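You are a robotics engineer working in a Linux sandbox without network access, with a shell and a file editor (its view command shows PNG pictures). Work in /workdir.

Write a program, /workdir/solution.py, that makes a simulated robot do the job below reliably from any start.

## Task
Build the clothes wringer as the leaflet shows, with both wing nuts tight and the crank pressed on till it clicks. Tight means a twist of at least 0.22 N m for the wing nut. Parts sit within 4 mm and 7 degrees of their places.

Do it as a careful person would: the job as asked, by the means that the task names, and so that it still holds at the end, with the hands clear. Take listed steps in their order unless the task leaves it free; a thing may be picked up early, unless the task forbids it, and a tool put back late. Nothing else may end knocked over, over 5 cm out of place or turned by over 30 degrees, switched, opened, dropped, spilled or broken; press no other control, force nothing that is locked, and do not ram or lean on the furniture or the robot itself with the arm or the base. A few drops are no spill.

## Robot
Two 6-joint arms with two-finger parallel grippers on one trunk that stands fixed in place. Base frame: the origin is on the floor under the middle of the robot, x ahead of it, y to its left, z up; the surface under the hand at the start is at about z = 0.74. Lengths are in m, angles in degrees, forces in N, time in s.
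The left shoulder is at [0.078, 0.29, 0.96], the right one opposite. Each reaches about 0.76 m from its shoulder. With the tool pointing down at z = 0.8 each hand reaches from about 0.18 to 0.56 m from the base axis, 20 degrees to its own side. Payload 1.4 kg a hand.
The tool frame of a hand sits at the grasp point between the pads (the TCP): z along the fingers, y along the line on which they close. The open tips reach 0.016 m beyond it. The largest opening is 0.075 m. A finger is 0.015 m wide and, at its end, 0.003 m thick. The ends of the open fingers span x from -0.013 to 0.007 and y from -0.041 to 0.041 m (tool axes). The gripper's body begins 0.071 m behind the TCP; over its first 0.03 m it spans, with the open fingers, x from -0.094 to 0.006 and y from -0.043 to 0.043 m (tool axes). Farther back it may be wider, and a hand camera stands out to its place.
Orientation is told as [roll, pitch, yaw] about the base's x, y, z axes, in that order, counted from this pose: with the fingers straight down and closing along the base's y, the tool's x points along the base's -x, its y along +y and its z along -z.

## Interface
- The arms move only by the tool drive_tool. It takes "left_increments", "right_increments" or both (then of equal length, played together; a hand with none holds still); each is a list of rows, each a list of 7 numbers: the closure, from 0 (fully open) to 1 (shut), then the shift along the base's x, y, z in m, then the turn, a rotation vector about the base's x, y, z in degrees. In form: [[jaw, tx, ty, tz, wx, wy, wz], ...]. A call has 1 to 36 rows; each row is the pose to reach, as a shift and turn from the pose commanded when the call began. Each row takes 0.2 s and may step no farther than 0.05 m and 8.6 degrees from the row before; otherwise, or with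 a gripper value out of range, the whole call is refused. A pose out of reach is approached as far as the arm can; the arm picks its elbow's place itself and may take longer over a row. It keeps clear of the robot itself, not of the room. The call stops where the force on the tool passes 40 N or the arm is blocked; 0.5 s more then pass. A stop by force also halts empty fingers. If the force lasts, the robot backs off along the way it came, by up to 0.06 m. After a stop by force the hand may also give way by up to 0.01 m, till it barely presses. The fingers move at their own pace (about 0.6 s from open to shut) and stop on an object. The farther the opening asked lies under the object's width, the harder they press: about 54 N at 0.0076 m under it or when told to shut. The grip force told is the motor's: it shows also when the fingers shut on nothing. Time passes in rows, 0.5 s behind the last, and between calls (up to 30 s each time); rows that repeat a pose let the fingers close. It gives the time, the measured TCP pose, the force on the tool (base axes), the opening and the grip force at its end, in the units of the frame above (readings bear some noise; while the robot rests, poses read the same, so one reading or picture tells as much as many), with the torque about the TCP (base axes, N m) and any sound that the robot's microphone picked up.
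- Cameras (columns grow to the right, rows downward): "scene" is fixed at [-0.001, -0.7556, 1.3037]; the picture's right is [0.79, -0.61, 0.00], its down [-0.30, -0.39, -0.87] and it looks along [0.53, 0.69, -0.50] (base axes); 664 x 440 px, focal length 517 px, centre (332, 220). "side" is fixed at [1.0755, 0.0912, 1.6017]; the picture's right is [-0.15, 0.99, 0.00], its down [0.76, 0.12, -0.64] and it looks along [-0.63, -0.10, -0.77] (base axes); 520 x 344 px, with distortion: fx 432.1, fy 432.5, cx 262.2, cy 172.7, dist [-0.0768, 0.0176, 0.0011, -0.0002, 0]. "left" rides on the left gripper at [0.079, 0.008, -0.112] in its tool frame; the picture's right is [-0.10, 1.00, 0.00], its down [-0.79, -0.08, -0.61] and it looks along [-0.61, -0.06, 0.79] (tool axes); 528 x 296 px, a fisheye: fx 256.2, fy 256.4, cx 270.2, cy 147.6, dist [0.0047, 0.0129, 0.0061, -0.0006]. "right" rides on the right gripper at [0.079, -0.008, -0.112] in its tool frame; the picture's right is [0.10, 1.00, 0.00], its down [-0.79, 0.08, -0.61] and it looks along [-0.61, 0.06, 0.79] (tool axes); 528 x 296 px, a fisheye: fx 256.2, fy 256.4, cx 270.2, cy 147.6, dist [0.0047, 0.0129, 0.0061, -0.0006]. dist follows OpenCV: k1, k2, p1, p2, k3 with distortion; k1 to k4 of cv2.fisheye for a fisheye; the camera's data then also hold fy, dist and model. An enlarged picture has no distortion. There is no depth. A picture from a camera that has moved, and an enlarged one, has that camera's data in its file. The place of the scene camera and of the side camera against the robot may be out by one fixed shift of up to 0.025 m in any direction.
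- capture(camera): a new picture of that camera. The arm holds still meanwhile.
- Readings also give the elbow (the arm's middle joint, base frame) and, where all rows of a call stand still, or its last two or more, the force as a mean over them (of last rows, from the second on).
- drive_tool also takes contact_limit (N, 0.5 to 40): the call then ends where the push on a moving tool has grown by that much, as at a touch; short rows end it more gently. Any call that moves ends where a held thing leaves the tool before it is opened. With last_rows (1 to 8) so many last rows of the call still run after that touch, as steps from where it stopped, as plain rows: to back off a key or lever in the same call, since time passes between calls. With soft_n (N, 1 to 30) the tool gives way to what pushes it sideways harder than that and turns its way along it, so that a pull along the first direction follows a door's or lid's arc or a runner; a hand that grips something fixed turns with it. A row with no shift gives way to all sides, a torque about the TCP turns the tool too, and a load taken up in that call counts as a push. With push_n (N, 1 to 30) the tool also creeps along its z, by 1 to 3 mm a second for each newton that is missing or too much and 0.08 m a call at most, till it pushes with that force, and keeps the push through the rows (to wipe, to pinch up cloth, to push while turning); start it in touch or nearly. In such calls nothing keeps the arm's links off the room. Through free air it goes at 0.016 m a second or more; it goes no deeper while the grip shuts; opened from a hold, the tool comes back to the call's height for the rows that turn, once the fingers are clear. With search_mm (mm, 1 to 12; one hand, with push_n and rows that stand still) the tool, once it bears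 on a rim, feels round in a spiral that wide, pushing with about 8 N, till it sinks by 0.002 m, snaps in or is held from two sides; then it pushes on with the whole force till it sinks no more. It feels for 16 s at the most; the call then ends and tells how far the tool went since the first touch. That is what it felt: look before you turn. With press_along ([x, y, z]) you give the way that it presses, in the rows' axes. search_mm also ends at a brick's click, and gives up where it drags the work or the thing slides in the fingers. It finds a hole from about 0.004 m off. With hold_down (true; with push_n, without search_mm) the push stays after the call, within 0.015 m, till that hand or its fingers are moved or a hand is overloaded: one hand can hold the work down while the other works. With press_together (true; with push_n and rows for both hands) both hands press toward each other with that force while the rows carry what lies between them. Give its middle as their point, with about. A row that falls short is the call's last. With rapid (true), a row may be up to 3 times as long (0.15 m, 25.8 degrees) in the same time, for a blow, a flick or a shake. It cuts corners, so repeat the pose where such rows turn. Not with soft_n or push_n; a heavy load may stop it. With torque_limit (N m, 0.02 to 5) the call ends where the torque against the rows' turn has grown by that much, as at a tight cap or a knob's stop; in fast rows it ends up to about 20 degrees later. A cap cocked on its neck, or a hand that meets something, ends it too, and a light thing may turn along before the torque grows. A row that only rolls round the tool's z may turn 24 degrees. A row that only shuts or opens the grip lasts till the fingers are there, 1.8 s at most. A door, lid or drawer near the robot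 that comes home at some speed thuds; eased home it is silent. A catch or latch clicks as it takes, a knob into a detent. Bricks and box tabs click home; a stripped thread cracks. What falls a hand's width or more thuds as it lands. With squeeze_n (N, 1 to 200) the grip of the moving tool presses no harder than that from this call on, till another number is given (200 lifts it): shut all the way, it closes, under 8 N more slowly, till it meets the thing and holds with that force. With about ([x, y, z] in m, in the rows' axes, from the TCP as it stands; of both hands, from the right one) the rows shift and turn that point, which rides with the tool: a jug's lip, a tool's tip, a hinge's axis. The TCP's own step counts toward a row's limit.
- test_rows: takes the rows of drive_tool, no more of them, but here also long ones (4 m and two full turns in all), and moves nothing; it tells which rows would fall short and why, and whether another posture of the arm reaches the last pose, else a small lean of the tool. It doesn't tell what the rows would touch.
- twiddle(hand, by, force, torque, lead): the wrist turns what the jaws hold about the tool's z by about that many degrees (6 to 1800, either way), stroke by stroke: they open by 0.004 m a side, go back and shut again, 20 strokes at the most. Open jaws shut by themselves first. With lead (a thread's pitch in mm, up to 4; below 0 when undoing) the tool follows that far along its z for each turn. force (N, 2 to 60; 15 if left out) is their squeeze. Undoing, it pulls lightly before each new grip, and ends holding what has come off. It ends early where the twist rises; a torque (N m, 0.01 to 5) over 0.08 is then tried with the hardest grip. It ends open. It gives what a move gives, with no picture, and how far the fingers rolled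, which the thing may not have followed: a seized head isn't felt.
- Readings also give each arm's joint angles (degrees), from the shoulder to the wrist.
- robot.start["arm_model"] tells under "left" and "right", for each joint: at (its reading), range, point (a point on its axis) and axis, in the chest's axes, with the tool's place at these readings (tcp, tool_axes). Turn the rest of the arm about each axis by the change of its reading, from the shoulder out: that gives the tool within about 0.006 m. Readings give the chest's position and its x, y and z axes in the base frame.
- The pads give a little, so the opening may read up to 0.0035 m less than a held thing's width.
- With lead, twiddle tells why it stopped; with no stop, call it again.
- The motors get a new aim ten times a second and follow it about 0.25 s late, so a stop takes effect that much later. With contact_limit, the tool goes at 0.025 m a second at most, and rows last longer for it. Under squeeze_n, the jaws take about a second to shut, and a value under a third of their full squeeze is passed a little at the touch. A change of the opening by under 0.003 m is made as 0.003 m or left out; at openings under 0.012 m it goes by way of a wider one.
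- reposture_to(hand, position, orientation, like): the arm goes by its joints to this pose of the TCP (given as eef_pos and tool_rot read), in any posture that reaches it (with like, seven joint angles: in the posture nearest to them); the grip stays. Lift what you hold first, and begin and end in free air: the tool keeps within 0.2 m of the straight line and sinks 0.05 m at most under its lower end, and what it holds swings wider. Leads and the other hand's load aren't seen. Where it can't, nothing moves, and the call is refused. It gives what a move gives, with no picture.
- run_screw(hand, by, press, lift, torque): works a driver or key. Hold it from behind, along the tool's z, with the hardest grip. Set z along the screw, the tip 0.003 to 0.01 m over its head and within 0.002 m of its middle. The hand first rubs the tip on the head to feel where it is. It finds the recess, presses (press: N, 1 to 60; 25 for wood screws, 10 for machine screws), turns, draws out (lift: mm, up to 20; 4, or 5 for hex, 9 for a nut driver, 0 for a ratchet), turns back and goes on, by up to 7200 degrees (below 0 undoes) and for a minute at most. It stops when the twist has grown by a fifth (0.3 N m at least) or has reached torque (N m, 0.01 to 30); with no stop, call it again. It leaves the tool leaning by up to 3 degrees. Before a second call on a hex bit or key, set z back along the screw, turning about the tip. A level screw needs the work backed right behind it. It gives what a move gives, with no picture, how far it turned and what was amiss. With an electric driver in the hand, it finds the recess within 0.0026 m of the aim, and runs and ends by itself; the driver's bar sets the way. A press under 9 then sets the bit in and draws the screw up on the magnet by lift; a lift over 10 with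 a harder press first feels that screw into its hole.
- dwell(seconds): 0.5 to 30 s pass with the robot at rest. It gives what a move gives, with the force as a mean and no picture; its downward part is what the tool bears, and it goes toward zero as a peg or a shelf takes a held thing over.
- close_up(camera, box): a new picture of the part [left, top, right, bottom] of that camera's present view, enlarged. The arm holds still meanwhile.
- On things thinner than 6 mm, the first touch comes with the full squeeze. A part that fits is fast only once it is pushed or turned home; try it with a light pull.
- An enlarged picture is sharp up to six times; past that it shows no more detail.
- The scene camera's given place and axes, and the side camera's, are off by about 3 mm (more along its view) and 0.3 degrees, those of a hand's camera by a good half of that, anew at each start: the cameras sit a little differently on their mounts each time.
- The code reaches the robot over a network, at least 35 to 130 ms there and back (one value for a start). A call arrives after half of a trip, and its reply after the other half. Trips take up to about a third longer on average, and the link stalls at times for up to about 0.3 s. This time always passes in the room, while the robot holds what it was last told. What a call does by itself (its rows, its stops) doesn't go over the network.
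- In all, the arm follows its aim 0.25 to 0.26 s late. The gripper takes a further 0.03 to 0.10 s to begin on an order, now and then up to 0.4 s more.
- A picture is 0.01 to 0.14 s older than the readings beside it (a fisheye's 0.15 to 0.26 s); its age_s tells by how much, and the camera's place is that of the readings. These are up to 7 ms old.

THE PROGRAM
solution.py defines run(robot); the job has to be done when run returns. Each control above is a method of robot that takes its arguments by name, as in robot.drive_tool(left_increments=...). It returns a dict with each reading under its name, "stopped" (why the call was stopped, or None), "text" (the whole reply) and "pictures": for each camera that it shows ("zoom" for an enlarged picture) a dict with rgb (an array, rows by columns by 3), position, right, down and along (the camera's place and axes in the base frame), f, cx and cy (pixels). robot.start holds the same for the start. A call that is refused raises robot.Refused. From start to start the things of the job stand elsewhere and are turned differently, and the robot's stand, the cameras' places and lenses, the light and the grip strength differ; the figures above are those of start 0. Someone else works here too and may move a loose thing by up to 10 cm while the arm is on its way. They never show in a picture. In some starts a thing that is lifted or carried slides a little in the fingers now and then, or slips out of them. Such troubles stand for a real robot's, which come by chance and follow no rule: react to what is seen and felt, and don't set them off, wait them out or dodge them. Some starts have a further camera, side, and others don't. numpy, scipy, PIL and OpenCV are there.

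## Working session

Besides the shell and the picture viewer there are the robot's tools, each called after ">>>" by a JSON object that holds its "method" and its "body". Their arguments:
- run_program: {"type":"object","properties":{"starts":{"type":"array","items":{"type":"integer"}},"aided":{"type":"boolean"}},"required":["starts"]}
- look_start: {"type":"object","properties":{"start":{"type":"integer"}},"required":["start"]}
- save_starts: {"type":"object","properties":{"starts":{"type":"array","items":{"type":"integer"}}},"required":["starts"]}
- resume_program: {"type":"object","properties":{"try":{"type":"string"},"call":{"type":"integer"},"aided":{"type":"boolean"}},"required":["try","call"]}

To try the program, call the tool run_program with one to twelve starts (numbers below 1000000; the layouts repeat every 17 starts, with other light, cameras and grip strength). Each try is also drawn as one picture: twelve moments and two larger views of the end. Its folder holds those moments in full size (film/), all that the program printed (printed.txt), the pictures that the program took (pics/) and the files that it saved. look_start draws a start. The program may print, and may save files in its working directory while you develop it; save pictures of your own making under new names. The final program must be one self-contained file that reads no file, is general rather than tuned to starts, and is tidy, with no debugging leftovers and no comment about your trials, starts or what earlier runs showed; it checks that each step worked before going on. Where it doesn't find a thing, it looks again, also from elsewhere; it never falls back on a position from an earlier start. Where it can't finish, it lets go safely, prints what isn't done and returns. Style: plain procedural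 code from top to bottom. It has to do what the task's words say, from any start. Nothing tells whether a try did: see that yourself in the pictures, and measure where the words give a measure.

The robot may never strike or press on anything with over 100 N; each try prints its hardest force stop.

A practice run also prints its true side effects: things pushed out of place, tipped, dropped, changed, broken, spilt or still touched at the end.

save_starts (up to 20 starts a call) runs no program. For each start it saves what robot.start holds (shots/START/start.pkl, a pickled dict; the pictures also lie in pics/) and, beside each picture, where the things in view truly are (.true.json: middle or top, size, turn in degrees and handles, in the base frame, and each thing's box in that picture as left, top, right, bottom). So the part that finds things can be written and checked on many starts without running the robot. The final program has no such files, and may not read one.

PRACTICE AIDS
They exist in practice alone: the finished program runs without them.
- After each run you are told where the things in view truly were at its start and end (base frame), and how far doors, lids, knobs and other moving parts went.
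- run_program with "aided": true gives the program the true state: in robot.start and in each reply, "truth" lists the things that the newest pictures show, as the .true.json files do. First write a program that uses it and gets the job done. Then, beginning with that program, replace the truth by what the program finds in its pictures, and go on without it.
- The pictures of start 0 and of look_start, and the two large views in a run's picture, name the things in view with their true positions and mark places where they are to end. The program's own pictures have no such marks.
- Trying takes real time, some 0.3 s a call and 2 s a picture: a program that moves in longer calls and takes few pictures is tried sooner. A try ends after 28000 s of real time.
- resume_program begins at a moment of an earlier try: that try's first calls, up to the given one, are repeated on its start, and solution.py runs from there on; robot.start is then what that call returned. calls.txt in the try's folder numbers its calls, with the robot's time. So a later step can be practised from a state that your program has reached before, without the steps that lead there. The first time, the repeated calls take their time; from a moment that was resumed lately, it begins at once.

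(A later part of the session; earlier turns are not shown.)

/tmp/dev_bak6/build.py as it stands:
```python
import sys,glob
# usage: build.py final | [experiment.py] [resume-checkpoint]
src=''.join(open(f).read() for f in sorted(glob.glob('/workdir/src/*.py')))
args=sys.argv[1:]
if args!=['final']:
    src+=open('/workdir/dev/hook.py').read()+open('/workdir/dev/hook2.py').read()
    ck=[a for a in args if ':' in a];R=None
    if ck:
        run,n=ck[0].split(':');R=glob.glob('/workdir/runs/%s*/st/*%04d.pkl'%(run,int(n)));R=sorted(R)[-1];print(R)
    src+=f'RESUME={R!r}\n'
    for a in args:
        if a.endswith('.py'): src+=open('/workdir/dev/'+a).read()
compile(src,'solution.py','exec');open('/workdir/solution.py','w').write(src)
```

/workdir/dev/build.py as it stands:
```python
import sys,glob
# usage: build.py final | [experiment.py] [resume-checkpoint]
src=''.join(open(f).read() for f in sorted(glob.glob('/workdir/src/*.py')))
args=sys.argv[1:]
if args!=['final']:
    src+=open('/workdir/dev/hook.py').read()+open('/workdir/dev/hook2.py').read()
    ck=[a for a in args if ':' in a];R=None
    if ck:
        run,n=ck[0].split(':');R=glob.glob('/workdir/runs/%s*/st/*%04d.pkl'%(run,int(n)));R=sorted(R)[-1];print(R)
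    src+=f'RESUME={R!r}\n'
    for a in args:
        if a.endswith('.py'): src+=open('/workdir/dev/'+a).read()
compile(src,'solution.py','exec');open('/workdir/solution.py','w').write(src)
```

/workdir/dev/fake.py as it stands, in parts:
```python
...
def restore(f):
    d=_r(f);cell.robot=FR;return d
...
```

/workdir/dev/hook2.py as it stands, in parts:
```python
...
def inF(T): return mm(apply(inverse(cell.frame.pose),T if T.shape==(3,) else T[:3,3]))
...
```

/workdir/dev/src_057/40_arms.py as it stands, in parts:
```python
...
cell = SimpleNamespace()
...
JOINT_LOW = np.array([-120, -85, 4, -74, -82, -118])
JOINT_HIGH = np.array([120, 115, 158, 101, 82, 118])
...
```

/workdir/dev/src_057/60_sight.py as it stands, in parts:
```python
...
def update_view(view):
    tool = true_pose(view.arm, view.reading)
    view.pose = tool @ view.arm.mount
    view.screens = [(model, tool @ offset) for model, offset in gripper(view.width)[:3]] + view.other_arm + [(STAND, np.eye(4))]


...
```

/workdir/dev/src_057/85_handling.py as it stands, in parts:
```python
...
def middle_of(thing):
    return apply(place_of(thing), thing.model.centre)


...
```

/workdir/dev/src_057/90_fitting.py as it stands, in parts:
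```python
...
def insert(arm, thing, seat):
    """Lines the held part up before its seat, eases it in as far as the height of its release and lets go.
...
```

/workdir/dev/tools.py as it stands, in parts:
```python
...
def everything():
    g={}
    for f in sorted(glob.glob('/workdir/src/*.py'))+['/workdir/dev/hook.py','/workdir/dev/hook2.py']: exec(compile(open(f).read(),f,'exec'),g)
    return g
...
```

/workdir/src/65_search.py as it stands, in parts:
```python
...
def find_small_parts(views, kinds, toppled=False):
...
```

```bash
cd /workdir; grep -n -B7 -A4 "fell short" runs/057_start124/out.txt | cut -c1-140 | head -70; for s in 126 104 116 117 120 123 124 127 78 131; do echo == $s; grep -E "push r|TOUCH r|heard: snap|crank:" runs/057_start$s/out.txt | cut -c12-100 | awk '/TOUCH|heard|crank|push r (3|12|15|18|21|24)\./'; done
```

```text
1046-[772 1429s]  fit l frame 0.76 n66 x1 e22 [-0.8  0.3  0.2] [ 0.   0.1 -0.1]
1047-[772 1429s]  fit l wing nut 0.68 n99 x0 e26 [0.  0.  0.1] [-0.1 -0.1  0.3]
1048-[773 1429s]  fit r frame 0.61 n135 x1 e25 [-0.6 -0.7  0.4] [-0.2  0.4  0.9]
1049-[773 1429s]  fit r wing nut 0.82 n11 x0 e4 [-0.2  0.3 -0.1] [ 0.  0. -0.]
1050-[773 1429s]  M lr   L4 [  21.  -126.4  204.3] [-1.2 -6.1  0.1] v [0.6]  F [ 1. -4.  1.]
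1051-[776 1436s]  caught True [ 4.3 -1.9  6.7] [0.07 0.18 0.07]
1052-[777 1438s] SOUND left hand out of reach, approached as far as the arm can: row 1 (row 1: the arm can't take that pose from this postur
1053:wing nut: the left arm fell short of its goal
1054-[779 1442s] RECOVER
1055-[781 1445s] SOUND left hand out of reach, approached as far as the arm can: row 1 (row 1: the arm can't take that pose from this postur
1056:wing nut: the left arm fell short of its goal
1057-[783 1448s] RECOVER
1058-[785 1450s] SOUND left hand out of reach, approached as far as the arm can: row 1 (row 1: the arm can't take that pose from this postur
1059:wing nut: the left arm fell short of its goal
1060-[787 1455s] RECOVER
1061-[789 1458s] SOUND left hand out of reach, approached as far as the arm can: row 1 (row 1: the arm can't take that pose from this postur
1062-[791 1462s] STOPPED stopped in row 6 (left hand): the arm was blocked (hand on something outside); the commanded pose is now the measur
1063:wing nut: the left arm fell short of its goal
1064-[791 1462s] RECOVER
1065-[795 1469s]  fit l frame 0.73 n77 x1 e24 [ 0.5 -0.2  1.2] [0.2 0.2 0.3]
1066-[797 1478s]  post r True [  -3.2 -204.1  402. ]
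1067-[798 1478s]  fit r frame 0.73 n103 x3 e31 [1.2 1.7 2.5] [ 0.3 -0.1 -0.4]
== 126
] TOUCH r tilt40 yaw44 [  -1.6 -180.9   90. ]
]   push r 3.0 [  -1.5 -170.1   93.4] [ 1.3 -2.9  0.2]
crank did not click
] TOUCH r tilt39 yaw37 [   0.5 -181.    87.8]
]   push r 3.0 [  -1.1 -179.6   87.9] [ 2.6 -5.  -0.6]
]   push r 12.0 [  -3.9 -175.6   86.2] [  0.6 -11.4  -0.1]
] SOUND heard: snap
]   push r 15.0 [  -4.4 -173.4   86.4] [  1.2 -14.5  -1.3]
== 104
] TOUCH r tilt90 yaw64 [  -3.1 -178.6   84.4]
]   push r 3.0 [  -3.4 -176.1   84.2] [ 1.5 -2.  -2.4]
]   push r 12.0 [  -4.2 -172.1   84.4] [  0.7 -11.3  -1.5]
]   push r 15.0 [  -4.6 -170.3   84.6] [ -1.6 -11.6   0.4]
] SOUND heard: snap
]   push r 18.0 [  -5.3 -166.2   85. ] [ -2.4 -14.7   0. ]
== 116
] TOUCH r tilt85 yaw71 [  -3.  -178.8   83.9]
]   push r 3.0 [  -3.1 -177.7   84.3] [ 1.2 -3.1 -2.3]
]   push r 12.0 [  -3.7 -174.8   84.6] [ -0.1 -10.4  -1.7]
] SOUND heard: snap
]   push r 15.0 [  -4.3 -173.5   85.1] [ -1.9 -13.7  -0.4]
== 117
crank was missed by the fingers, which shut to 0 mm
] TOUCH r tilt70 yaw75 [   1.7 -178.8   89.1]
]   push r 3.0 [   1.  -177.1   87.7] [ 2.1 -3.9 -2. ]
]   push r 12.0 [  -0.7 -173.8   87.2] [  0.2 -11.6  -0.7]
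]   push r 15.0 [  -0.4 -173.2   86.1] [  1.5 -14.6  -2.1]
]   push r 18.0 [  -0.6 -172.4   87.1] [  0.2 -14.6   0.9]
] SOUND heard: snap
]   push r 21.0 [  -1.2 -170.4   85.7] [ -0.1 -17.7  -0.3]
== 120
] TOUCH r tilt70 yaw80 [  -0.8 -178.6   85.7]
]   push r 3.0 [  -2.  -175.7   86.7] [ 1.5 -3.3 -1.5]
]   push r 12.0 [   0.1 -171.8   91.4] [-1.  -9.  -0.1]
]   push r 15.0 [  -0.  -170.8   91. ] [ -0.8 -12.7   0.7]
] SOUND heard: snap
]   push r 18.0 [  -0.3 -168.    90.5] [ -1.2 -14.2   1. ]
== 123
crank has slipped out of the fingers
] TOUCH r tilt70 yaw75 [   1.3 -179.2   86.8]
]   push r 3.0 [   0.3 -177.4   86.6] [ 0.3 -2.7 -0.3]
]   push r 12.0 [   1.1 -172.6   90.3] [ -1.8 -10.3  -0.7]
]   push r 15.0 [   1.4 -171.8   88.5] [ -0.2 -13.6   0.1]
] SOUND heard: snap
]   push r 18.0 [   1.4 -169.7   88.7] [ -1.6 -14.6   1. ]
== 124
] TOUCH r tilt70 yaw91 [   0.4 -181.8   84.9]
]   push r 3.0 [  -2.1 -176.    85.6] [ 0.7 -5.5 -0.4]
]   push r 12.0 [  -3.  -174.2   85.9] [-1.9 -9.3  0.6]
] SOUND heard: snap
]   push r 15.0 [  -3.4 -173.    85. ] [  1.2 -13.7  -0.6]
== 127
] TOUCH r tilt85 yaw74 [  -0.7 -179.1   85.7]
]   push r 3.0 [  -1.1 -176.6   85.8] [-0.2 -2.8  1.4]
]   push r 12.0 [  -2.  -173.2   86. ] [ -2.2 -11.5   1.3]
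]   push r 15.0 [  -2.7 -172.    86.2] [ -2.6 -14.1   0.8]
] SOUND heard: snap
]   push r 18.0 [  -3.  -169.5   87.1] [ -0.2 -15.9   0.4]
== 78
] TOUCH r tilt70 yaw91 [  -2.9 -178.    87.6]
]   push r 3.0 [  -3.2 -175.4   88.4] [ 1.6 -4.4 -1. ]
]   push r 12.0 [  -2.7 -173.4   89.8] [  0.5 -10.7  -0.3]
]   push r 15.0 [  -3.3 -172.5   89.7] [ -0.2 -11.9  -1.2]
] SOUND heard: snap
]   push r 18.0 [  -5.2 -170.3   88.9] [ -2.1 -15.   -0.1]
== 131
] TOUCH r tilt70 yaw83 [   0.1 -180.7   87.7]
]   push r 3.0 [  -0.1 -179.1   87.5] [ 0.6 -4.4 -1. ]
]   push r 12.0 [   0.4 -176.1   88.6] [ -0.6 -10.5  -0.6]
]   push r 15.0 [   0.3 -175.1   87. ] [  1.4 -13.7   0. ]
] SOUND heard: snap
]   push r 18.0 [  -0.9 -173.2   87.7] [  0.3 -15.   -0.5]
```

```bash
cd /workdir; cat > dev/u10.py <<'E'
import sys;sys.path.insert(0,'/workdir/dev')
from tools import *
g=everything();globals().update(g)
for run,pair in [('057_start128',(485,487)),('057_start120',(391,393)),('057_start120',(447,449)),('057_start120',(464,466)),('057_start128',(713,715)),('057_start128',(704,706))][int(sys.argv[1])::2]:
    views=[restore('/workdir/runs/%s/st/%04d.pkl'%(run,n))['views'][0] for n in pair]
    for v in views: v.arm=cell.arms[v.arm.name=='right'];update_view(v)
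    cell.things=[t for t in cell.things if not(t.kind=='spring' and t.holder is None and np.linalg.norm(inF(middle_of(t))[:2]-(-253,14))>20)]
    n=len(cell.things);find_small_parts(views,['spring']);print(run,pair,[(t.kind,inF(middle_of(t))) for t in cell.things[n:]],flush=True)
E
export OMP_NUM_THREADS=1; timeout 200 python3 dev/u10.py 0 & timeout 200 python3 dev/u10.py 1; wait; sed -n '1052p;1055p;1062p' runs/057_start124/out.txt | cut -c1-420; grep -n "INSERT . wing" runs/057_start124/out.txt; sed -n '776,780p' runs/057_start124/calls.txt | cut -c1-300; python3 - <<'E'
import sys;sys.path.insert(0,'/workdir/dev')
from tools import *
g=everything();globals().update(g)
d=restore('/workdir/runs/057_start124/st/0773.pkl');print(cell.arms[0].joints,cell.arms[0].sag,JOINT_LOW,JOINT_HIGH)
E
cat src/88_nuts.py | head -75
```

```text
057_start120 (391, 393) [('spring', array([-151.8,  100.3,   24.3]))]
057_start128 (485, 487) [('spring', array([-271.6,  -23.7,   15.9]))]
057_start120 (464, 466) [('spring', array([-146. ,  104.4,   19.3]))]
057_start120 (447, 449) []
057_start128 (704, 706) []
057_start128 (713, 715) []
[777 1438s] SOUND left hand out of reach, approached as far as the arm can: row 1 (row 1: the arm can't take that pose from this posture; short by 0.0 m and 4.0 degrees)
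[781 1445s] SOUND left hand out of reach, approached as far as the arm can: row 1 (row 1: the arm can't take that pose from this posture; short by 0.0 m and 4.0 degrees)
[791 1462s] STOPPED stopped in row 6 (left hand): the arm was blocked (hand on something outside); the commanded pose is now the measured one
645:[550 1008s] INSERT l wing nut [-20.7 126.  198. ] h4 tilt41 yaw21
1006:[752 1400s] INSERT l wing nut [  20.7 -126.   198. ] h4 tilt48 yaw-8
776 1436.0 s drive_tool
777 1437.9 s drive_tool
778 1440.3 s drive_tool
779 1441.9 s drive_tool
780 1443.3 s drive_tool
[-51.82  44.47  39.46  55.53  28.33 -32.53] [ 0.03 -0.98  1.83 -1.68 -0.73  0.67] [-120  -85    4  -74  -82 -118] [120 115 158 101  82 118]


# ---------------------------------------------------------------- turning the wing nuts
# The studs are out of reach for an upright hand, so a nearly level hand swings about them in quarter turns.
# It holds the nut by the wings' ends and along the wings by turns.

PITCH = MM
TIGHT = 0.37
SWING_OPENING = 0.052


def swing_pose(nut, heading):
    """The tool's pose for holding a nut on its stud, for one heading of the hand or many."""
    return pose(place_of(nut)[:3, 3], rot(Z, heading)) @ tool_pose((2 * MM, 0, 14.5 * MM), 70)


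def heading_of(arm):
    along = true_pose(arm)[:3, 2]
    return np.degrees(np.arctan2(along[1], along[0]))


def swing_end(arm, nut):
    """The heading at which the strokes end, so that they lie in the middle of the hand's room."""
    headings = np.arange(-120, 121, 5)
    tools = swing_pose(nut, headings)
    free = reach_costs(arm, tools, [pose(0.03 * Z)]) < 1.5
    free &= clearance(gripper(SWING_OPENING)[2:], tools, surroundings(arm), 0.02) > 0.012
    if free.sum() < 20:
        raise RuntimeError('there is no room to turn the wing nut')
    return max(headings[free].min(), headings[free].mean() - 50)


def swing(arm, nut, heading, **options):
    start = heading_of(arm)
    return work(arm, swing_pose(nut, np.linspace(start, heading, int(abs(heading - start) / 7.2) + 2))[1:], **options)


def look_at_nut(arm, nut, doubt):
    """Measures a nut on its stud, however its wings stand. Tells whether it is there."""
    def evidence(yaw):
        nut.pose = expected @ turn(Z, yaw)
        take_up(nut, doubt, (0.5, 0.5, 10))
        return fit_in(view, nut, cell.doubt).evidence

    view, expected = snap(arm, middle_of(nut), 0.045), nut.pose
    evidence(max(range(-90, 90, 30), key=evidence))
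    seen = observe(view, nut, 0)
    observe(view, cell.frame, 6, bold=False)
    return seen


def follow_nut(arm, seat, slide):
    """Measures a nut that is known to be on its stud, while the frame may have slid by so much under the hand."""
    nut = seat.part
    nut.pose = pose((*seat.place[:2, 3], nut.pose[2, 3]), rot(Z, yaw_of(nut.pose)))
    cell.doubt[FRAME_ERRORS, FRAME_ERRORS] += spread_of((slide, slide, 0), (0, 0, 100 * slide))
    return look_at_nut(arm, nut, np.array([0.2, 0.2, 0.4]) * MM)


def stroke(arm, nut, end):
    """Grips the nut and turns it toward a heading, in small steps once it bears. Tells whether it got tight."""
    set_jaws(arm, 0)
    start, width, bearing = heading_of(arm), arm.width, False
    for _ in range(25):
        if bearing:
            stopped = swing(arm, nut, heading_of(arm) - 5)
        else:
            stopped = swing(arm, nut, end, torque_limit=0.25)
        twist = arm.torque[2] * (not stopped)
        bearing = stopped or twist > 0.15
        if twist > TIGHT or heading_of(arm) < end + 4 or arm.width < width - 1.2 * MM:
            break
    turned_by = heading_of(arm) - start
    nut.pose = shifted(nut.pose @ turn(Z, turned_by), turned_by / 360 * PITCH * Z)
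    set_jaws(arm, SWING_OPENING)
```

```bash
cd /workdir; rm -rf dev/src_058; cp -r src dev/src_058; python3 dev/build.py final; wc -l solution.py; head -24 solution.py; grep -nE "open\(|DEV|pickle|truth|import " solution.py; awk 'length>135' solution.py | wc -l; rm -rf runs/057_*/ov runs/056_*/ov; du -sh /workdir
```

```text
2920 solution.py
"""Builds the clothes wringer of the leaflet with both arms.

Every part has a solid model. The models are fitted to the edges in the cameras' pictures, which gives the
poses of the parts and, from the frame, the true poses of the hands. Grips are chosen by reach and clearance.
Lengths are in m (the models' drawings in mm), angles in degrees, poses are 4 x 4 matrices in the base frame.
"""
from functools import cache
from types import SimpleNamespace

import cv2
import numpy as np
from scipy.ndimage import minimum_filter1d
from scipy.spatial import ConvexHull
from scipy.spatial.transform import Rotation

MM = 0.001
X, Y, Z = np.eye(3)


# ---------------------------------------------------------------- poses

def pose(position=(0, 0, 0), rotation=np.eye(3)):
    """One pose, or many from many positions or rotations."""
    matrix = np.zeros(np.broadcast_shapes(np.shape(position)[:-1], rotation.shape[:-2]) + (4, 4))
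7:from functools import cache
8:from types import SimpleNamespace
10:import cv2
11:import numpy as np
12:from scipy.ndimage import minimum_filter1d
13:from scipy.spatial import ConvexHull
14:from scipy.spatial.transform import Rotation
11
4.1G	/workdir
```

>>> {"method": "run_program", "body": {"starts": [136,139,130,132,135,142,145,137,121,95,133,134]}}

```text
start 136: the program ran to its end; ended at 2253 s after 1220 calls; force stops 0; side effects: none; picture: runs/058_start136/film.png
truly, at the start (base frame, m): wringer frame middle [0.555, 0.01, 0.843], turned -90.0 degrees; drip pan middle [0.555, -0.227, 0.759], turned 0.0 degrees; bottom bearing middle [0.428, 0.01, 0.758], turned 2.0 degrees; tall bearing middle [0.423, 0.156, 0.77], turned -90.0 degrees; pinned bearing middle [0.423, 0.098, 0.764], turned -90.0 degrees; coil spring middle [0.357, 0.084, 0.763], turned -55.0 degrees; feed board middle [0.495, 0.385, 0.761], turned 0.0 degrees; bottom bearing middle [0.334, 0.04, 0.758], turned -77.0 degrees; tall bearing middle [0.401, -0.138, 0.77], turned -56.0 degrees; pinned bearing middle [0.423, -0.078, 0.764], turned -90.0 degrees; coil spring middle [0.321, -0.039, 0.755], turned 87.0 degrees; feed board middle [0.495, -0.418, 0.761], turned 0.0 degrees; grey roller middle [0.493, 0.226, 0.77], turned -90.0 degrees; cream roller middle [0.495, 0.306, 0.77], turned -90.0 degrees; red bridge middle [0.537, -0.35, 0.762], turned -1.0 degrees; wing nut middle [0.36, 0.151, 0.756], turned -177.0 degrees
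truly, at the end (base frame, m): wringer frame middle [0.555, 0.01, 0.843], turned -90.0 degrees; drip pan middle [0.555, 0.01, 0.764], turned 89.0 degrees; bottom bearing middle [0.555, 0.136, 0.82], turned 90.0 degrees; tall bearing middle [0.555, 0.136, 0.853], turned -90.0 degrees; pinned bearing middle [0.555, 0.136, 0.891], turned -90.0 degrees; coil spring middle [0.555, 0.135, 0.909], turned 22.0 degrees; feed board middle [0.61, 0.009, 0.843], turned -90.0 degrees; bottom bearing middle [0.555, -0.115, 0.82], turned -90.0 degrees; tall bearing middle [0.554, -0.115, 0.853], turned -90.0 degrees; pinned bearing middle [0.554, -0.114, 0.891], turned -90.0 degrees; coil spring middle [0.554, -0.115, 0.909], turned -1.0 degrees; feed board middle [0.499, 0.011, 0.843], turned 90.0 degrees; grey roller middle [0.555, -0.001, 0.83], turned 0.0 degrees; cream roller middle [0.554, 0.011, 0.875], turned 180.0 degrees; red bridge middle [0.554, 0.011, 0.931], turned 90.0 degrees; wing nut middle [0.575, -0.115, 0.947], turned -147.0 degrees
drip pan: the right arm was stopped: stopped in row 4 (right hand): the held thing left the tool; the commanded pose is now the measured one
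drip pan: the drip pan has slipped out of the fingers
crank: the crank is not where it was
crank: the right arm was stopped: stopped in row 13 (right hand): the held thing left the tool; the commanded pose is now the measured one
crank: the crank has slipped out of the fingers
The wringer is built.

start 139: the program ran to its end; ended at 2008 s after 1147 calls; force stops 0; side effects: none; picture: runs/058_start139/film.png
truly, at the start (base frame, m): wringer frame middle [0.555, 0.01, 0.843], turned -90.0 degrees; drip pan middle [0.555, -0.233, 0.759], turned -1.0 degrees; bottom bearing middle [0.366, -0.072, 0.758], turned 174.0 degrees; tall bearing middle [0.423, 0.156, 0.77], turned -90.0 degrees; pinned bearing middle [0.423, 0.098, 0.764], turned -90.0 degrees; coil spring middle [0.374, 0.013, 0.763], turned -165.0 degrees; feed board middle [0.495, 0.385, 0.761], turned 0.0 degrees; bottom bearing middle [0.423, -0.02, 0.758], turned -90.0 degrees; tall bearing middle [0.423, -0.136, 0.77], turned -90.0 degrees; pinned bearing middle [0.423, -0.078, 0.764], turned -90.0 degrees; coil spring middle [0.352, 0.081, 0.763], turned 43.0 degrees; feed board middle [0.491, -0.423, 0.761], turned -1.0 degrees; grey roller middle [0.493, 0.226, 0.77], turned -90.0 degrees; cream roller middle [0.495, 0.306, 0.77], turned -90.0 degrees; red bridge middle [0.493, -0.34, 0.762], turned -1.0 degrees; wing nut middle [0.333, 0.139, 0.756], turned 125.0 degrees
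truly, at the end (base frame, m): wringer frame middle [0.555, 0.01, 0.843], turned -90.0 degrees; drip pan middle [0.555, 0.009, 0.764], turned 91.0 degrees; bottom bearing middle [0.555, -0.115, 0.82], turned 90.0 degrees; tall bearing middle [0.555, -0.115, 0.853], turned -90.0 degrees; pinned bearing middle [0.555, 0.136, 0.891], turned -90.0 degrees; coil spring middle [0.554, -0.115, 0.909], turned 160.0 degrees; feed board middle [0.499, 0.011, 0.843], turned -90.0 degrees; bottom bearing middle [0.555, 0.136, 0.82], turned -90.0 degrees; tall bearing middle [0.555, 0.136, 0.853], turned -90.0 degrees; pinned bearing middle [0.555, -0.115, 0.891], turned -90.0 degrees; coil spring middle [0.556, 0.135, 0.909], turned 131.0 degrees; feed board middle [0.612, 0.011, 0.843], turned 90.0 degrees; grey roller middle [0.556, -0.001, 0.83], turned 0.0 degrees; cream roller middle [0.555, 0.013, 0.875], turned -180.0 degrees; red bridge middle [0.555, 0.011, 0.931], turned 90.0 degrees; wing nut middle [0.575, -0.115, 0.947], turned -141.0 degrees
The wringer is built.

start 130: the program ran to its end; ended at 2356 s after 1186 calls; force stops 0; side effects: none; picture: runs/058_start130/film.png
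truly, at the start (base frame, m): wringer frame middle [0.555, -0.09, 0.843], turned -90.0 degrees; drip pan middle [0.555, -0.327, 0.759], turned 0.0 degrees; bottom bearing middle [0.315, -0.143, 0.754], turned -34.0 degrees; tall bearing middle [0.445, 0.021, 0.77], turned -176.0 degrees; pinned bearing middle [0.387, -0.042, 0.764], turned 132.0 degrees; coil spring middle [0.369, -0.117, 0.763], turned -2.0 degrees; feed board middle [0.495, 0.285, 0.761], turned 0.0 degrees; bottom bearing middle [0.446, -0.064, 0.758], turned 180.0 degrees; tall bearing middle [0.423, -0.236, 0.77], turned -90.0 degrees; pinned bearing middle [0.423, -0.178, 0.764], turned -90.0 degrees; coil spring middle [0.311, -0.04, 0.755], turned 75.0 degrees; feed board middle [0.495, -0.518, 0.761], turned 0.0 degrees; grey roller middle [0.493, 0.126, 0.77], turned -90.0 degrees; cream roller middle [0.495, 0.206, 0.77], turned -90.0 degrees; red bridge middle [0.495, -0.435, 0.762], turned 0.0 degrees; wing nut middle [0.354, 0.02, 0.758], turned -90.0 degrees
truly, at the end (base frame, m): wringer frame middle [0.555, -0.09, 0.843], turned -90.0 degrees; drip pan middle [0.555, -0.091, 0.764], turned 89.0 degrees; bottom bearing middle [0.555, 0.035, 0.82], turned 90.0 degrees; tall bearing middle [0.555, 0.035, 0.853], turned 90.0 degrees; pinned bearing middle [0.554, -0.216, 0.891], turned 90.0 degrees; coil spring middle [0.554, -0.215, 0.909], turned 0.0 degrees; feed board middle [0.495, 0.285, 0.761], turned 0.0 degrees; bottom bearing middle [0.555, -0.216, 0.82], turned 90.0 degrees; tall bearing middle [0.555, -0.215, 0.853], turned -90.0 degrees; pinned bearing middle [0.554, 0.035, 0.891], turned -90.0 degrees; coil spring middle [0.554, 0.035, 0.909], turned -173.0 degrees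; feed board middle [0.024, 0.234, 0.051], turned 144.0 degrees; grey roller middle [0.556, -0.103, 0.83], turned 0.0 degrees; cream roller middle [0.554, -0.089, 0.875], turned 180.0 degrees; red bridge middle [0.555, -0.09, 0.931], turned 90.0 degrees; wing nut middle [0.534, 0.035, 0.947], turned -10.0 degrees
feed board: the right arm was stopped: stopped in row 21 (right hand): the held thing left the tool; the commanded pose is now the measured one
feed board: the feed board has slipped out of the fingers
feed board: the feed board was missed by the fingers, which shut to 0 mm
feed board: the feed board was missed by the fingers, which shut to 0 mm
feed board: the feed board is not where it was
feed board: a feed board is missing
feed board: the feed board is not in its seat
feed board: a feed board is missing
Giving up: the feed board could not be fitted
Not done: feed board, feed board, crank

start 132: the program ran to its end; ended at 1918 s after 1062 calls; force stops 0; side effects: none; picture: runs/058_start132/film.png
truly, at the start (base frame, m): wringer frame middle [0.505, -0.04, 0.843], turned -90.0 degrees; drip pan middle [0.505, -0.277, 0.759], turned 0.0 degrees; bottom bearing middle [0.263, 0.042, 0.754], turned -122.0 degrees; tall bearing middle [0.373, 0.106, 0.77], turned -90.0 degrees; pinned bearing middle [0.368, -0.024, 0.764], turned 178.0 degrees; coil spring middle [0.325, -0.008, 0.763], turned 46.0 degrees; feed board middle [0.445, 0.335, 0.761], turned 0.0 degrees; bottom bearing middle [0.373, -0.07, 0.758], turned -90.0 degrees; tall bearing middle [0.297, -0.135, 0.77], turned 123.0 degrees; pinned bearing middle [0.373, -0.128, 0.764], turned -90.0 degrees; coil spring middle [0.314, 0.037, 0.763], turned 51.0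 degrees; feed board middle [0.445, -0.468, 0.761], turned 0.0 degrees; grey roller middle [0.443, 0.176, 0.77], turned -90.0 degrees; cream roller middle [0.445, 0.256, 0.77], turned -90.0 degrees; red bridge middle [0.445, -0.385, 0.762], turned 0.0 degrees; wing nut middle [0.315, 0.09, 0.755], turned 54.0 degrees
truly, at the end (base frame, m): wringer frame middle [0.505, -0.04, 0.843], turned -90.0 degrees; drip pan middle [0.506, -0.039, 0.764], turned 90.0 degrees; bottom bearing middle [0.505, -0.164, 0.82], turned 90.0 degrees; tall bearing middle [0.505, 0.086, 0.853], turned -90.0 degrees; pinned bearing middle [0.505, 0.086, 0.891], turned -90.0 degrees; coil spring middle [0.505, -0.165, 0.909], turned -59.0 degrees; feed board middle [0.449, -0.04, 0.843], turned -90.0 degrees; bottom bearing middle [0.505, 0.086, 0.82], turned -90.0 degrees; tall bearing middle [0.504, -0.164, 0.853], turned 90.0 degrees; pinned bearing middle [0.505, -0.165, 0.891], turned -90.0 degrees; coil spring middle [0.504, 0.086, 0.909], turned 98.0 degrees; feed board middle [0.562, -0.039, 0.843], turned 90.0 degrees; grey roller middle [0.504, -0.051, 0.83], turned 0.0 degrees; cream roller middle [0.505, -0.037, 0.875], turned 180.0 degrees; red bridge middle [0.505, -0.039, 0.931], turned 90.0 degrees; wing nut middle [0.526, -0.165, 0.947], turned 135.0 degrees
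spring: the spring is not where it was
The wringer is built.

start 135: the program ran to its end; ended at 2074 s after 1222 calls; force stops 0; side effects: none; picture: runs/058_start135/film.png
truly, at the start (base frame, m): wringer frame middle [0.555, 0.11, 0.843], turned -90.0 degrees; drip pan middle [0.556, -0.128, 0.759], turned -1.0 degrees; bottom bearing middle [0.315, 0.121, 0.75], turned -5.0 degrees; tall bearing middle [0.423, 0.256, 0.77], turned -90.0 degrees; pinned bearing middle [0.423, 0.198, 0.764], turned -90.0 degrees; coil spring middle [0.436, 0.162, 0.763], turned 179.0 degrees; feed board middle [0.495, 0.485, 0.761], turned 0.0 degrees; bottom bearing middle [0.423, 0.08, 0.758], turned -90.0 degrees; tall bearing middle [0.351, -0.004, 0.77], turned -109.0 degrees; pinned bearing middle [0.423, 0.022, 0.764], turned -90.0 degrees; coil spring middle [0.317, 0.159, 0.755], turned 97.0 degrees; feed board middle [0.491, -0.318, 0.761], turned -1.0 degrees; grey roller middle [0.493, 0.326, 0.77], turned -90.0 degrees; cream roller middle [0.495, 0.406, 0.77], turned -90.0 degrees; red bridge middle [0.493, -0.235, 0.762], turned -1.0 degrees; wing nut middle [0.354, 0.22, 0.758], turned -90.0 degrees
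truly, at the end (base frame, m): wringer frame middle [0.555, 0.11, 0.843], turned -90.0 degrees; drip pan middle [0.554, 0.109, 0.764], turned 90.0 degrees; bottom bearing middle [0.556, -0.015, 0.82], turned -90.0 degrees; tall bearing middle [0.556, -0.014, 0.853], turned -90.0 degrees; pinned bearing middle [0.556, -0.015, 0.891], turned -90.0 degrees; coil spring middle [0.556, 0.236, 0.909], turned 178.0 degrees; feed board middle [0.61, 0.109, 0.843], turned -90.0 degrees; bottom bearing middle [0.554, 0.236, 0.82], turned -90.0 degrees; tall bearing middle [0.555, 0.236, 0.853], turned -90.0 degrees; pinned bearing middle [0.555, 0.236, 0.891], turned -90.0 degrees; coil spring middle [0.556, -0.016, 0.909], turned 22.0 degrees; feed board middle [0.499, 0.111, 0.843], turned 90.0 degrees; grey roller middle [0.555, 0.099, 0.83], turned 0.0 degrees; cream roller middle [0.556, 0.111, 0.875], turned -180.0 degrees; red bridge middle [0.554, 0.111, 0.931], turned -90.0 degrees; wing nut middle [0.534, 0.235, 0.947], turned 3.0 degrees
drip pan: the right arm was stopped: stopped in row 6 (right hand): the held thing left the tool; the commanded pose is now the measured one
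drip pan: the drip pan has slipped out of the fingers
wing nut: the left arm was stopped: stopped in row 4 (left hand): the held thing left the tool; the commanded pose is now the measured one
wing nut: the wing nut has slipped out of the fingers
The wringer is built.

start 142: the program ran to its end; ended at 2327 s after 1294 calls; force stops 0; side effects: none; picture: runs/058_start142/film.png
truly, at the start (base frame, m): wringer frame middle [0.505, -0.09, 0.843], turned -90.0 degrees; drip pan middle [0.505, -0.327, 0.759], turned 0.0 degrees; bottom bearing middle [0.359, -0.071, 0.758], turned -71.0 degrees; tall bearing middle [0.373, 0.056, 0.77], turned -90.0 degrees; pinned bearing middle [0.348, -0.005, 0.764], turned 3.0 degrees; coil spring middle [0.261, -0.085, 0.755], turned -125.0 degrees; feed board middle [0.445, 0.285, 0.761], turned 0.0 degrees; bottom bearing middle [0.313, -0.152, 0.758], turned 106.0 degrees; tall bearing middle [0.373, -0.236, 0.77], turned -90.0 degrees; pinned bearing middle [0.373, -0.178, 0.764], turned -90.0 degrees; coil spring middle [0.417, -0.041, 0.755], turned 35.0 degrees; feed board middle [0.445, -0.518, 0.761], turned 0.0 degrees; grey roller middle [0.443, 0.126, 0.77], turned -90.0 degrees; cream roller middle [0.445, 0.206, 0.77], turned -90.0 degrees; red bridge middle [0.445, -0.435, 0.762], turned 0.0 degrees; wing nut middle [0.28, 0.05, 0.756], turned -123.0 degrees
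truly, at the end (base frame, m): wringer frame middle [0.505, -0.09, 0.843], turned -90.0 degrees; drip pan middle [0.506, -0.089, 0.764], turned 90.0 degrees; bottom bearing middle [0.505, -0.215, 0.82], turned -90.0 degrees; tall bearing middle [0.506, 0.036, 0.853], turned -90.0 degrees; pinned bearing middle [0.505, 0.035, 0.891], turned 90.0 degrees; coil spring middle [0.506, 0.035, 0.909], turned -49.0 degrees; feed board middle [0.448, -0.09, 0.843], turned -90.0 degrees; bottom bearing middle [0.505, 0.036, 0.82], turned -90.0 degrees; tall bearing middle [0.505, -0.214, 0.853], turned -90.0 degrees; pinned bearing middle [0.505, -0.215, 0.891], turned -90.0 degrees; coil spring middle [0.505, -0.215, 0.909], turned 114.0 degrees; feed board middle [0.562, -0.089, 0.843], turned 90.0 degrees; grey roller middle [0.505, -0.101, 0.83], turned 0.0 degrees; cream roller middle [0.506, -0.089, 0.875], turned 180.0 degrees; red bridge middle [0.504, -0.09, 0.931], turned 90.0 degrees; wing nut middle [0.525, -0.215, 0.947], turned 100.0 degrees
spring: the spring was missed by the fingers, which shut to 0 mm
spring: the spring has shifted in the fingers
The wringer is built.

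start 145: the program ran to its end; ended at 1919 s after 1098 calls; force stops 0; side effects: none; picture: runs/058_start145/film.png
truly, at the start (base frame, m): wringer frame middle [0.455, -0.04, 0.843], turned -90.0 degrees; drip pan middle [0.455, -0.277, 0.759], turned 0.0 degrees; bottom bearing middle [0.231, -0.035, 0.758], turned -66.0 degrees; tall bearing middle [0.323, 0.106, 0.77], turned -90.0 degrees; pinned bearing middle [0.323, 0.048, 0.764], turned -90.0 degrees; coil spring middle [0.205, 0.015, 0.748], turned -90.0 degrees; feed board middle [0.395, 0.335, 0.761], turned 0.0 degrees; bottom bearing middle [0.358, -0.071, 0.755], turned 0.0 degrees; tall bearing middle [0.323, -0.186, 0.77], turned -90.0 degrees; pinned bearing middle [0.351, -0.128, 0.761], turned 97.0 degrees; coil spring middle [0.245, -0.114, 0.763], turned -72.0 degrees; feed board middle [0.395, -0.468, 0.761], turned 0.0 degrees; grey roller middle [0.393, 0.176, 0.77], turned -90.0 degrees; cream roller middle [0.395, 0.256, 0.77], turned -90.0 degrees; red bridge middle [0.368, -0.377, 0.762], turned 3.0 degrees; wing nut middle [0.255, 0.108, 0.756], turned -54.0 degrees
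truly, at the end (base frame, m): wringer frame middle [0.455, -0.04, 0.843], turned -90.0 degrees; drip pan middle [0.456, -0.041, 0.764], turned 90.0 degrees; bottom bearing middle [0.455, 0.086, 0.82], turned 90.0 degrees; tall bearing middle [0.454, 0.086, 0.853], turned -90.0 degrees; pinned bearing middle [0.455, -0.165, 0.891], turned -90.0 degrees; coil spring middle [0.455, -0.165, 0.909], turned -71.0 degrees; feed board middle [0.398, -0.04, 0.843], turned -90.0 degrees; bottom bearing middle [0.455, -0.165, 0.82], turned -90.0 degrees; tall bearing middle [0.455, -0.165, 0.853], turned -90.0 degrees; pinned bearing middle [0.454, 0.085, 0.891], turned 90.0 degrees; coil spring middle [0.455, 0.085, 0.909], turned 19.0 degrees; feed board middle [0.511, -0.039, 0.843], turned 90.0 degrees; grey roller middle [0.455, -0.051, 0.83], turned 0.0 degrees; cream roller middle [0.454, -0.041, 0.875], turned -180.0 degrees; red bridge middle [0.455, -0.039, 0.931], turned 90.0 degrees; wing nut middle [0.476, -0.165, 0.947], turned -151.0 degrees
bottom bearing: the bottom bearing was missed by the fingers, which shut to 0 mm
The wringer is built.

start 137: the program ran to its end; ended at 2134 s after 1224 calls; force stops 0; side effects: none; picture: runs/058_start137/film.png
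truly, at the start (base frame, m): wringer frame middle [0.555, -0.04, 0.843], turned -90.0 degrees; drip pan middle [0.557, -0.278, 0.759], turned 0.0 degrees; bottom bearing middle [0.393, 0.053, 0.758], turned 102.0 degrees; tall bearing middle [0.423, 0.106, 0.77], turned -90.0 degrees; pinned bearing middle [0.314, -0.076, 0.76], turned 96.0 degrees; coil spring middle [0.307, -0.026, 0.748], turned -90.0 degrees; feed board middle [0.495, 0.335, 0.761], turned 0.0 degrees; bottom bearing middle [0.444, -0.073, 0.758], turned -48.0 degrees; tall bearing middle [0.446, -0.184, 0.77], turned -27.0 degrees; pinned bearing middle [0.423, -0.128, 0.764], turned -90.0 degrees; coil spring middle [0.378, -0.003, 0.763], turned 145.0 degrees; feed board middle [0.497, -0.469, 0.761], turned 0.0 degrees; grey roller middle [0.493, 0.176, 0.77], turned -90.0 degrees; cream roller middle [0.495, 0.256, 0.77], turned -90.0 degrees; red bridge middle [0.497, -0.386, 0.762], turned 0.0 degrees; wing nut middle [0.323, 0.066, 0.748], turned 46.0 degrees
truly, at the end (base frame, m): wringer frame middle [0.555, -0.04, 0.843], turned -90.0 degrees; drip pan middle [0.554, -0.041, 0.764], turned 90.0 degrees; bottom bearing middle [0.555, 0.086, 0.82], turned 90.0 degrees; tall bearing middle [0.554, 0.086, 0.853], turned -90.0 degrees; pinned bearing middle [0.555, -0.165, 0.891], turned -90.0 degrees; coil spring middle [0.556, -0.165, 0.909], turned -66.0 degrees; feed board middle [0.499, -0.041, 0.843], turned -90.0 degrees; bottom bearing middle [0.555, -0.165, 0.82], turned -90.0 degrees; tall bearing middle [0.555, -0.165, 0.853], turned -90.0 degrees; pinned bearing middle [0.555, 0.086, 0.891], turned -90.0 degrees; coil spring middle [0.555, 0.086, 0.909], turned -156.0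 degrees; feed board middle [0.611, -0.039, 0.843], turned 90.0 degrees; grey roller middle [0.555, -0.051, 0.83], turned 0.0 degrees; cream roller middle [0.554, -0.038, 0.875], turned -180.0 degrees; red bridge middle [0.554, -0.039, 0.931], turned 90.0 degrees; wing nut middle [0.575, -0.165, 0.947], turned 115.0 degrees
drip pan: the right arm was stopped: stopped in row 6 (right hand): the held thing left the tool; the commanded pose is now the measured one
drip pan: the drip pan has slipped out of the fingers
feed board: the left arm was stopped: stopped in row 6 (left hand): the held thing left the tool; the commanded pose is now the measured one
feed board: the feed board has slipped out of the fingers
The wringer is built.

start 121: the program ran to its end; ended at 4445 s after 1746 calls; force stops 0; side effects: none; picture: runs/058_start121/film.png
truly, at the start (base frame, m): wringer frame middle [0.605, 0.06, 0.843], turned -90.0 degrees; drip pan middle [0.605, -0.177, 0.759], turned 0.0 degrees; bottom bearing middle [0.486, 0.042, 0.758], turned 123.0 degrees; tall bearing middle [0.492, 0.174, 0.77], turned 5.0 degrees; pinned bearing middle [0.383, -0.029, 0.764], turned 163.0 degrees; coil spring middle [0.385, 0.031, 0.763], turned 145.0 degrees; feed board middle [0.545, 0.435, 0.761], turned 0.0 degrees; bottom bearing middle [0.367, 0.08, 0.755], turned -157.0 degrees; tall bearing middle [0.473, -0.086, 0.77], turned -90.0 degrees; pinned bearing middle [0.473, -0.028, 0.764], turned -90.0 degrees; coil spring middle [0.427, 0.026, 0.763], turned 105.0 degrees; feed board middle [0.545, -0.368, 0.761], turned 0.0 degrees; grey roller middle [0.543, 0.276, 0.77], turned -90.0 degrees; cream roller middle [0.545, 0.356, 0.77],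 turned -90.0 degrees; red bridge middle [0.545, -0.285, 0.762], turned 0.0 degrees; wing nut middle [0.421, 0.163, 0.756], turned 138.0 degrees
truly, at the end (base frame, m): wringer frame middle [0.605, 0.06, 0.843], turned -90.0 degrees; drip pan middle [0.605, 0.059, 0.764], turned 90.0 degrees; bottom bearing middle [0.606, 0.185, 0.82], turned 90.0 degrees; tall bearing middle [0.606, -0.065, 0.853], turned -90.0 degrees; pinned bearing middle [0.606, 0.185, 0.891], turned -90.0 degrees; coil spring middle [0.606, 0.186, 0.909], turned 159.0 degrees; feed board middle [0.545, 0.435, 0.761], turned 0.0 degrees; bottom bearing middle [0.606, -0.065, 0.82], turned 90.0 degrees; tall bearing middle [0.606, 0.186, 0.853], turned -90.0 degrees; pinned bearing middle [0.606, -0.065, 0.891], turned -90.0 degrees; coil spring middle [0.606, -0.065, 0.909], turned 64.0 degrees; feed board middle [0.545, -0.368, 0.761], turned 0.0 degrees; grey roller middle [0.606, 0.046, 0.83], turned 0.0 degrees; cream roller middle [0.606, 0.06, 0.875], turned 180.0 degrees; red bridge middle [0.605, 0.061, 0.931], turned 90.0 degrees; wing nut middle [0.616, 0.146, 0.944], turned 16.0 degrees
wing nut: the wing nut is not in its seat
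wing nut: a wing nut is missing
wing nut: the wing nut is not in its seat
wing nut: a wing nut is missing
wing nut: the wing nut is not in its seat
wing nut: the wing nut is out of reach where it seems to lie
wing nut: a wing nut is missing
wing nut: the wing nut is not in its seat
wing nut: a wing nut is missing
wing nut: the wing nut is not in its seat
wing nut: a wing nut is missing
Giving up: the wing nut could not be fitted
Not done: wing nut, feed board, feed board, crank

start 95: the program ran to its end; ended at 1975 s after 1133 calls; force stops 0; side effects: none; picture: runs/058_start95/film.png
truly, at the start (base frame, m): wringer frame middle [0.505, 0.06, 0.843], turned -90.0 degrees; drip pan middle [0.505, -0.177, 0.759], turned 0.0 degrees; bottom bearing middle [0.38, 0.09, 0.758], turned -92.0 degrees; tall bearing middle [0.359, 0.203, 0.77], turned 135.0 degrees; pinned bearing middle [0.314, 0.025, 0.764], turned -118.0 degrees; coil spring middle [0.29, -0.023, 0.763], turned -60.0 degrees; feed board middle [0.445, 0.435, 0.761], turned 0.0 degrees; bottom bearing middle [0.283, 0.124, 0.757], turned -80.0 degrees; tall bearing middle [0.374, -0.086, 0.77], turned -92.0 degrees; pinned bearing middle [0.376, -0.028, 0.764], turned -92.0 degrees; coil spring middle [0.403, 0.007, 0.763], turned -94.0 degrees; feed board middle [0.445, -0.368, 0.761], turned 0.0 degrees; grey roller middle [0.443, 0.276, 0.77], turned -90.0 degrees; cream roller middle [0.445, 0.356, 0.77], turned -90.0 degrees; red bridge middle [0.445, -0.285, 0.762], turned 0.0 degrees; wing nut middle [0.314, 0.172, 0.758], turned -92.0 degrees
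truly, at the end (base frame, m): wringer frame middle [0.505, 0.06, 0.843], turned -90.0 degrees; drip pan middle [0.504, 0.059, 0.764], turned 90.0 degrees; bottom bearing middle [0.505, 0.186, 0.82], turned -90.0 degrees; tall bearing middle [0.505, -0.065, 0.853], turned 90.0 degrees; pinned bearing middle [0.504, -0.065, 0.891], turned -90.0 degrees; coil spring middle [0.504, 0.186, 0.909], turned 2.0 degrees; feed board middle [0.562, 0.059, 0.843], turned -90.0 degrees; bottom bearing middle [0.505, -0.065, 0.82], turned 90.0 degrees; tall bearing middle [0.505, 0.186, 0.853], turned -90.0 degrees; pinned bearing middle [0.505, 0.186, 0.891], turned -90.0 degrees; coil spring middle [0.504, -0.065, 0.909], turned -111.0 degrees; feed board middle [0.449, 0.06, 0.843], turned 90.0 degrees; grey roller middle [0.505, 0.049, 0.83], turned 0.0 degrees; cream roller middle [0.505, 0.06, 0.875], turned -180.0 degrees; red bridge middle [0.505, 0.06, 0.931], turned 90.0 degrees; wing nut middle [0.484, 0.185, 0.947], turned -1.0 degrees
bridge: the bridge is not seen in the hand
feed board: the left arm was stopped: a pose was out of reach
The wringer is built.

start 133: the program ran to its end; ended at 1928 s after 1074 calls; force stops 0; side effects: none; picture: runs/058_start133/film.png
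truly, at the start (base frame, m): wringer frame middle [0.455, 0.11, 0.843], turned -90.0 degrees; drip pan middle [0.455, -0.127, 0.759], turned 0.0 degrees; bottom bearing middle [0.335, 0.124, 0.758], turned -33.0 degrees; tall bearing middle [0.323, 0.256, 0.77], turned -90.0 degrees; pinned bearing middle [0.323, 0.198, 0.764], turned -90.0 degrees; coil spring middle [0.22, 0.187, 0.755], turned -111.0 degrees; feed board middle [0.395, 0.485, 0.761], turned 0.0 degrees; bottom bearing middle [0.257, 0.147, 0.758], turned -178.0 degrees; tall bearing middle [0.323, -0.036, 0.77], turned -90.0 degrees; pinned bearing middle [0.331, 0.048, 0.764], turned 117.0 degrees; coil spring middle [0.247, 0.098, 0.763], turned 131.0 degrees; feed board middle [0.395, -0.318, 0.761], turned 0.0 degrees; grey roller middle [0.393, 0.326, 0.77], turned -90.0 degrees; cream roller middle [0.395, 0.406, 0.77], turned -90.0 degrees; red bridge middle [0.395, -0.235, 0.762], turned 0.0 degrees; wing nut middle [0.274, 0.256, 0.756], turned 110.0 degrees
truly, at the end (base frame, m): wringer frame middle [0.455, 0.11, 0.843], turned -90.0 degrees; drip pan middle [0.455, 0.111, 0.764], turned -89.0 degrees; bottom bearing middle [0.455, -0.015, 0.82], turned -90.0 degrees; tall bearing middle [0.455, -0.015, 0.853], turned -90.0 degrees; pinned bearing middle [0.454, -0.014, 0.891], turned -90.0 degrees; coil spring middle [0.455, -0.014, 0.909], turned 112.0 degrees; feed board middle [0.51, 0.109, 0.843], turned -90.0 degrees; bottom bearing middle [0.455, 0.236, 0.82], turned -90.0 degrees; tall bearing middle [0.454, 0.236, 0.853], turned -90.0 degrees; pinned bearing middle [0.455, 0.235, 0.891], turned 90.0 degrees; coil spring middle [0.455, 0.235, 0.909], turned -137.0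 degrees; feed board middle [0.399, 0.11, 0.843], turned 90.0 degrees; grey roller middle [0.455, 0.099, 0.83], turned 0.0 degrees; cream roller middle [0.454, 0.11, 0.875], turned -180.0 degrees; red bridge middle [0.456, 0.109, 0.931], turned 90.0 degrees; wing nut middle [0.475, -0.015, 0.947], turned 44.0 degrees
spring: the right arm was stopped: a pose was out of reach
The wringer is built.

start 134: the program ran to its end; ended at 1834 s after 1060 calls; force stops 0; side effects: none; picture: runs/058_start134/film.png
truly, at the start (base frame, m): wringer frame middle [0.505, -0.09, 0.843], turned -90.0 degrees; drip pan middle [0.505, -0.327, 0.759], turned 0.0 degrees; bottom bearing middle [0.373, -0.06, 0.758], turned -90.0 degrees; tall bearing middle [0.352, 0.061, 0.77], turned -173.0 degrees; pinned bearing middle [0.373, -0.002, 0.764], turned -90.0 degrees; coil spring middle [0.253, -0.024, 0.748], turned 88.0 degrees; feed board middle [0.445, 0.285, 0.761], turned 0.0 degrees; bottom bearing middle [0.342, -0.115, 0.758], turned -178.0 degrees; tall bearing middle [0.373, -0.236, 0.77], turned -90.0 degrees; pinned bearing middle [0.342, -0.179, 0.764], turned 14.0 degrees; coil spring middle [0.263, -0.116, 0.755], turned 68.0 degrees; feed board middle [0.445, -0.518, 0.761], turned 0.0 degrees; grey roller middle [0.443, 0.126, 0.77], turned -90.0 degrees; cream roller middle [0.445, 0.206, 0.77], turned -90.0 degrees; red bridge middle [0.445, -0.435, 0.762], turned 0.0 degrees; wing nut middle [0.304, 0.02, 0.758], turned -90.0 degrees
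truly, at the end (base frame, m): wringer frame middle [0.505, -0.09, 0.843], turned -90.0 degrees; drip pan middle [0.506, -0.09, 0.764], turned -90.0 degrees; bottom bearing middle [0.504, 0.036, 0.82], turned -90.0 degrees; tall bearing middle [0.505, 0.036, 0.853], turned 90.0 degrees; pinned bearing middle [0.504, -0.215, 0.891], turned -90.0 degrees; coil spring middle [0.504, -0.216, 0.909], turned 68.0 degrees; feed board middle [0.45, -0.089, 0.843], turned -90.0 degrees; bottom bearing middle [0.505, -0.215, 0.82], turned 90.0 degrees; tall bearing middle [0.505, -0.215, 0.853], turned -90.0 degrees; pinned bearing middle [0.505, 0.035, 0.891], turned 90.0 degrees; coil spring middle [0.505, 0.034, 0.909], turned 144.0 degrees; feed board middle [0.56, -0.089, 0.843], turned 90.0 degrees; grey roller middle [0.504, -0.101, 0.83], turned 0.0 degrees; cream roller middle [0.504, -0.089, 0.875], turned 180.0 degrees; red bridge middle [0.505, -0.09, 0.931], turned 90.0 degrees; wing nut middle [0.525, -0.215, 0.947], turned -148.0 degrees
The wringer is built.
```

```bash
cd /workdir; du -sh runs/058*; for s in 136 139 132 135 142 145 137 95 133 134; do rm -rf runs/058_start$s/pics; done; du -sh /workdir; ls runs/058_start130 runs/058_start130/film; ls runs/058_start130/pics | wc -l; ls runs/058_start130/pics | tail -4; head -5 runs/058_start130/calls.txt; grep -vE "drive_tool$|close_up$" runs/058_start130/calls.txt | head
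```

```text
266M	runs/058_start121
181M	runs/058_start130
157M	runs/058_start132
175M	runs/058_start133
168M	runs/058_start134
170M	runs/058_start135
203M	runs/058_start136
171M	runs/058_start137
169M	runs/058_start139
204M	runs/058_start142
147M	runs/058_start145
159M	runs/058_start95
4.6G	/workdir
runs/058_start130:
calls.txt
film
film.png
pics
printed.txt
solution.py

runs/058_start130/film:
00_0s.png
01_47s.png
02_141s.png
03_221s.png
04_350s.png
05_542s.png
06_830s.png
07_1031s.png
08_1274s.png
09_1571s.png
10_1941s.png
11_2356s.png
936
984_zoom.json
984_zoom.png
988_zoom.json
988_zoom.png
1 0.1 s close_up
2 4.3 s drive_tool
3 6.5 s drive_tool
4 7.3 s drive_tool
5 7.4 s close_up
```

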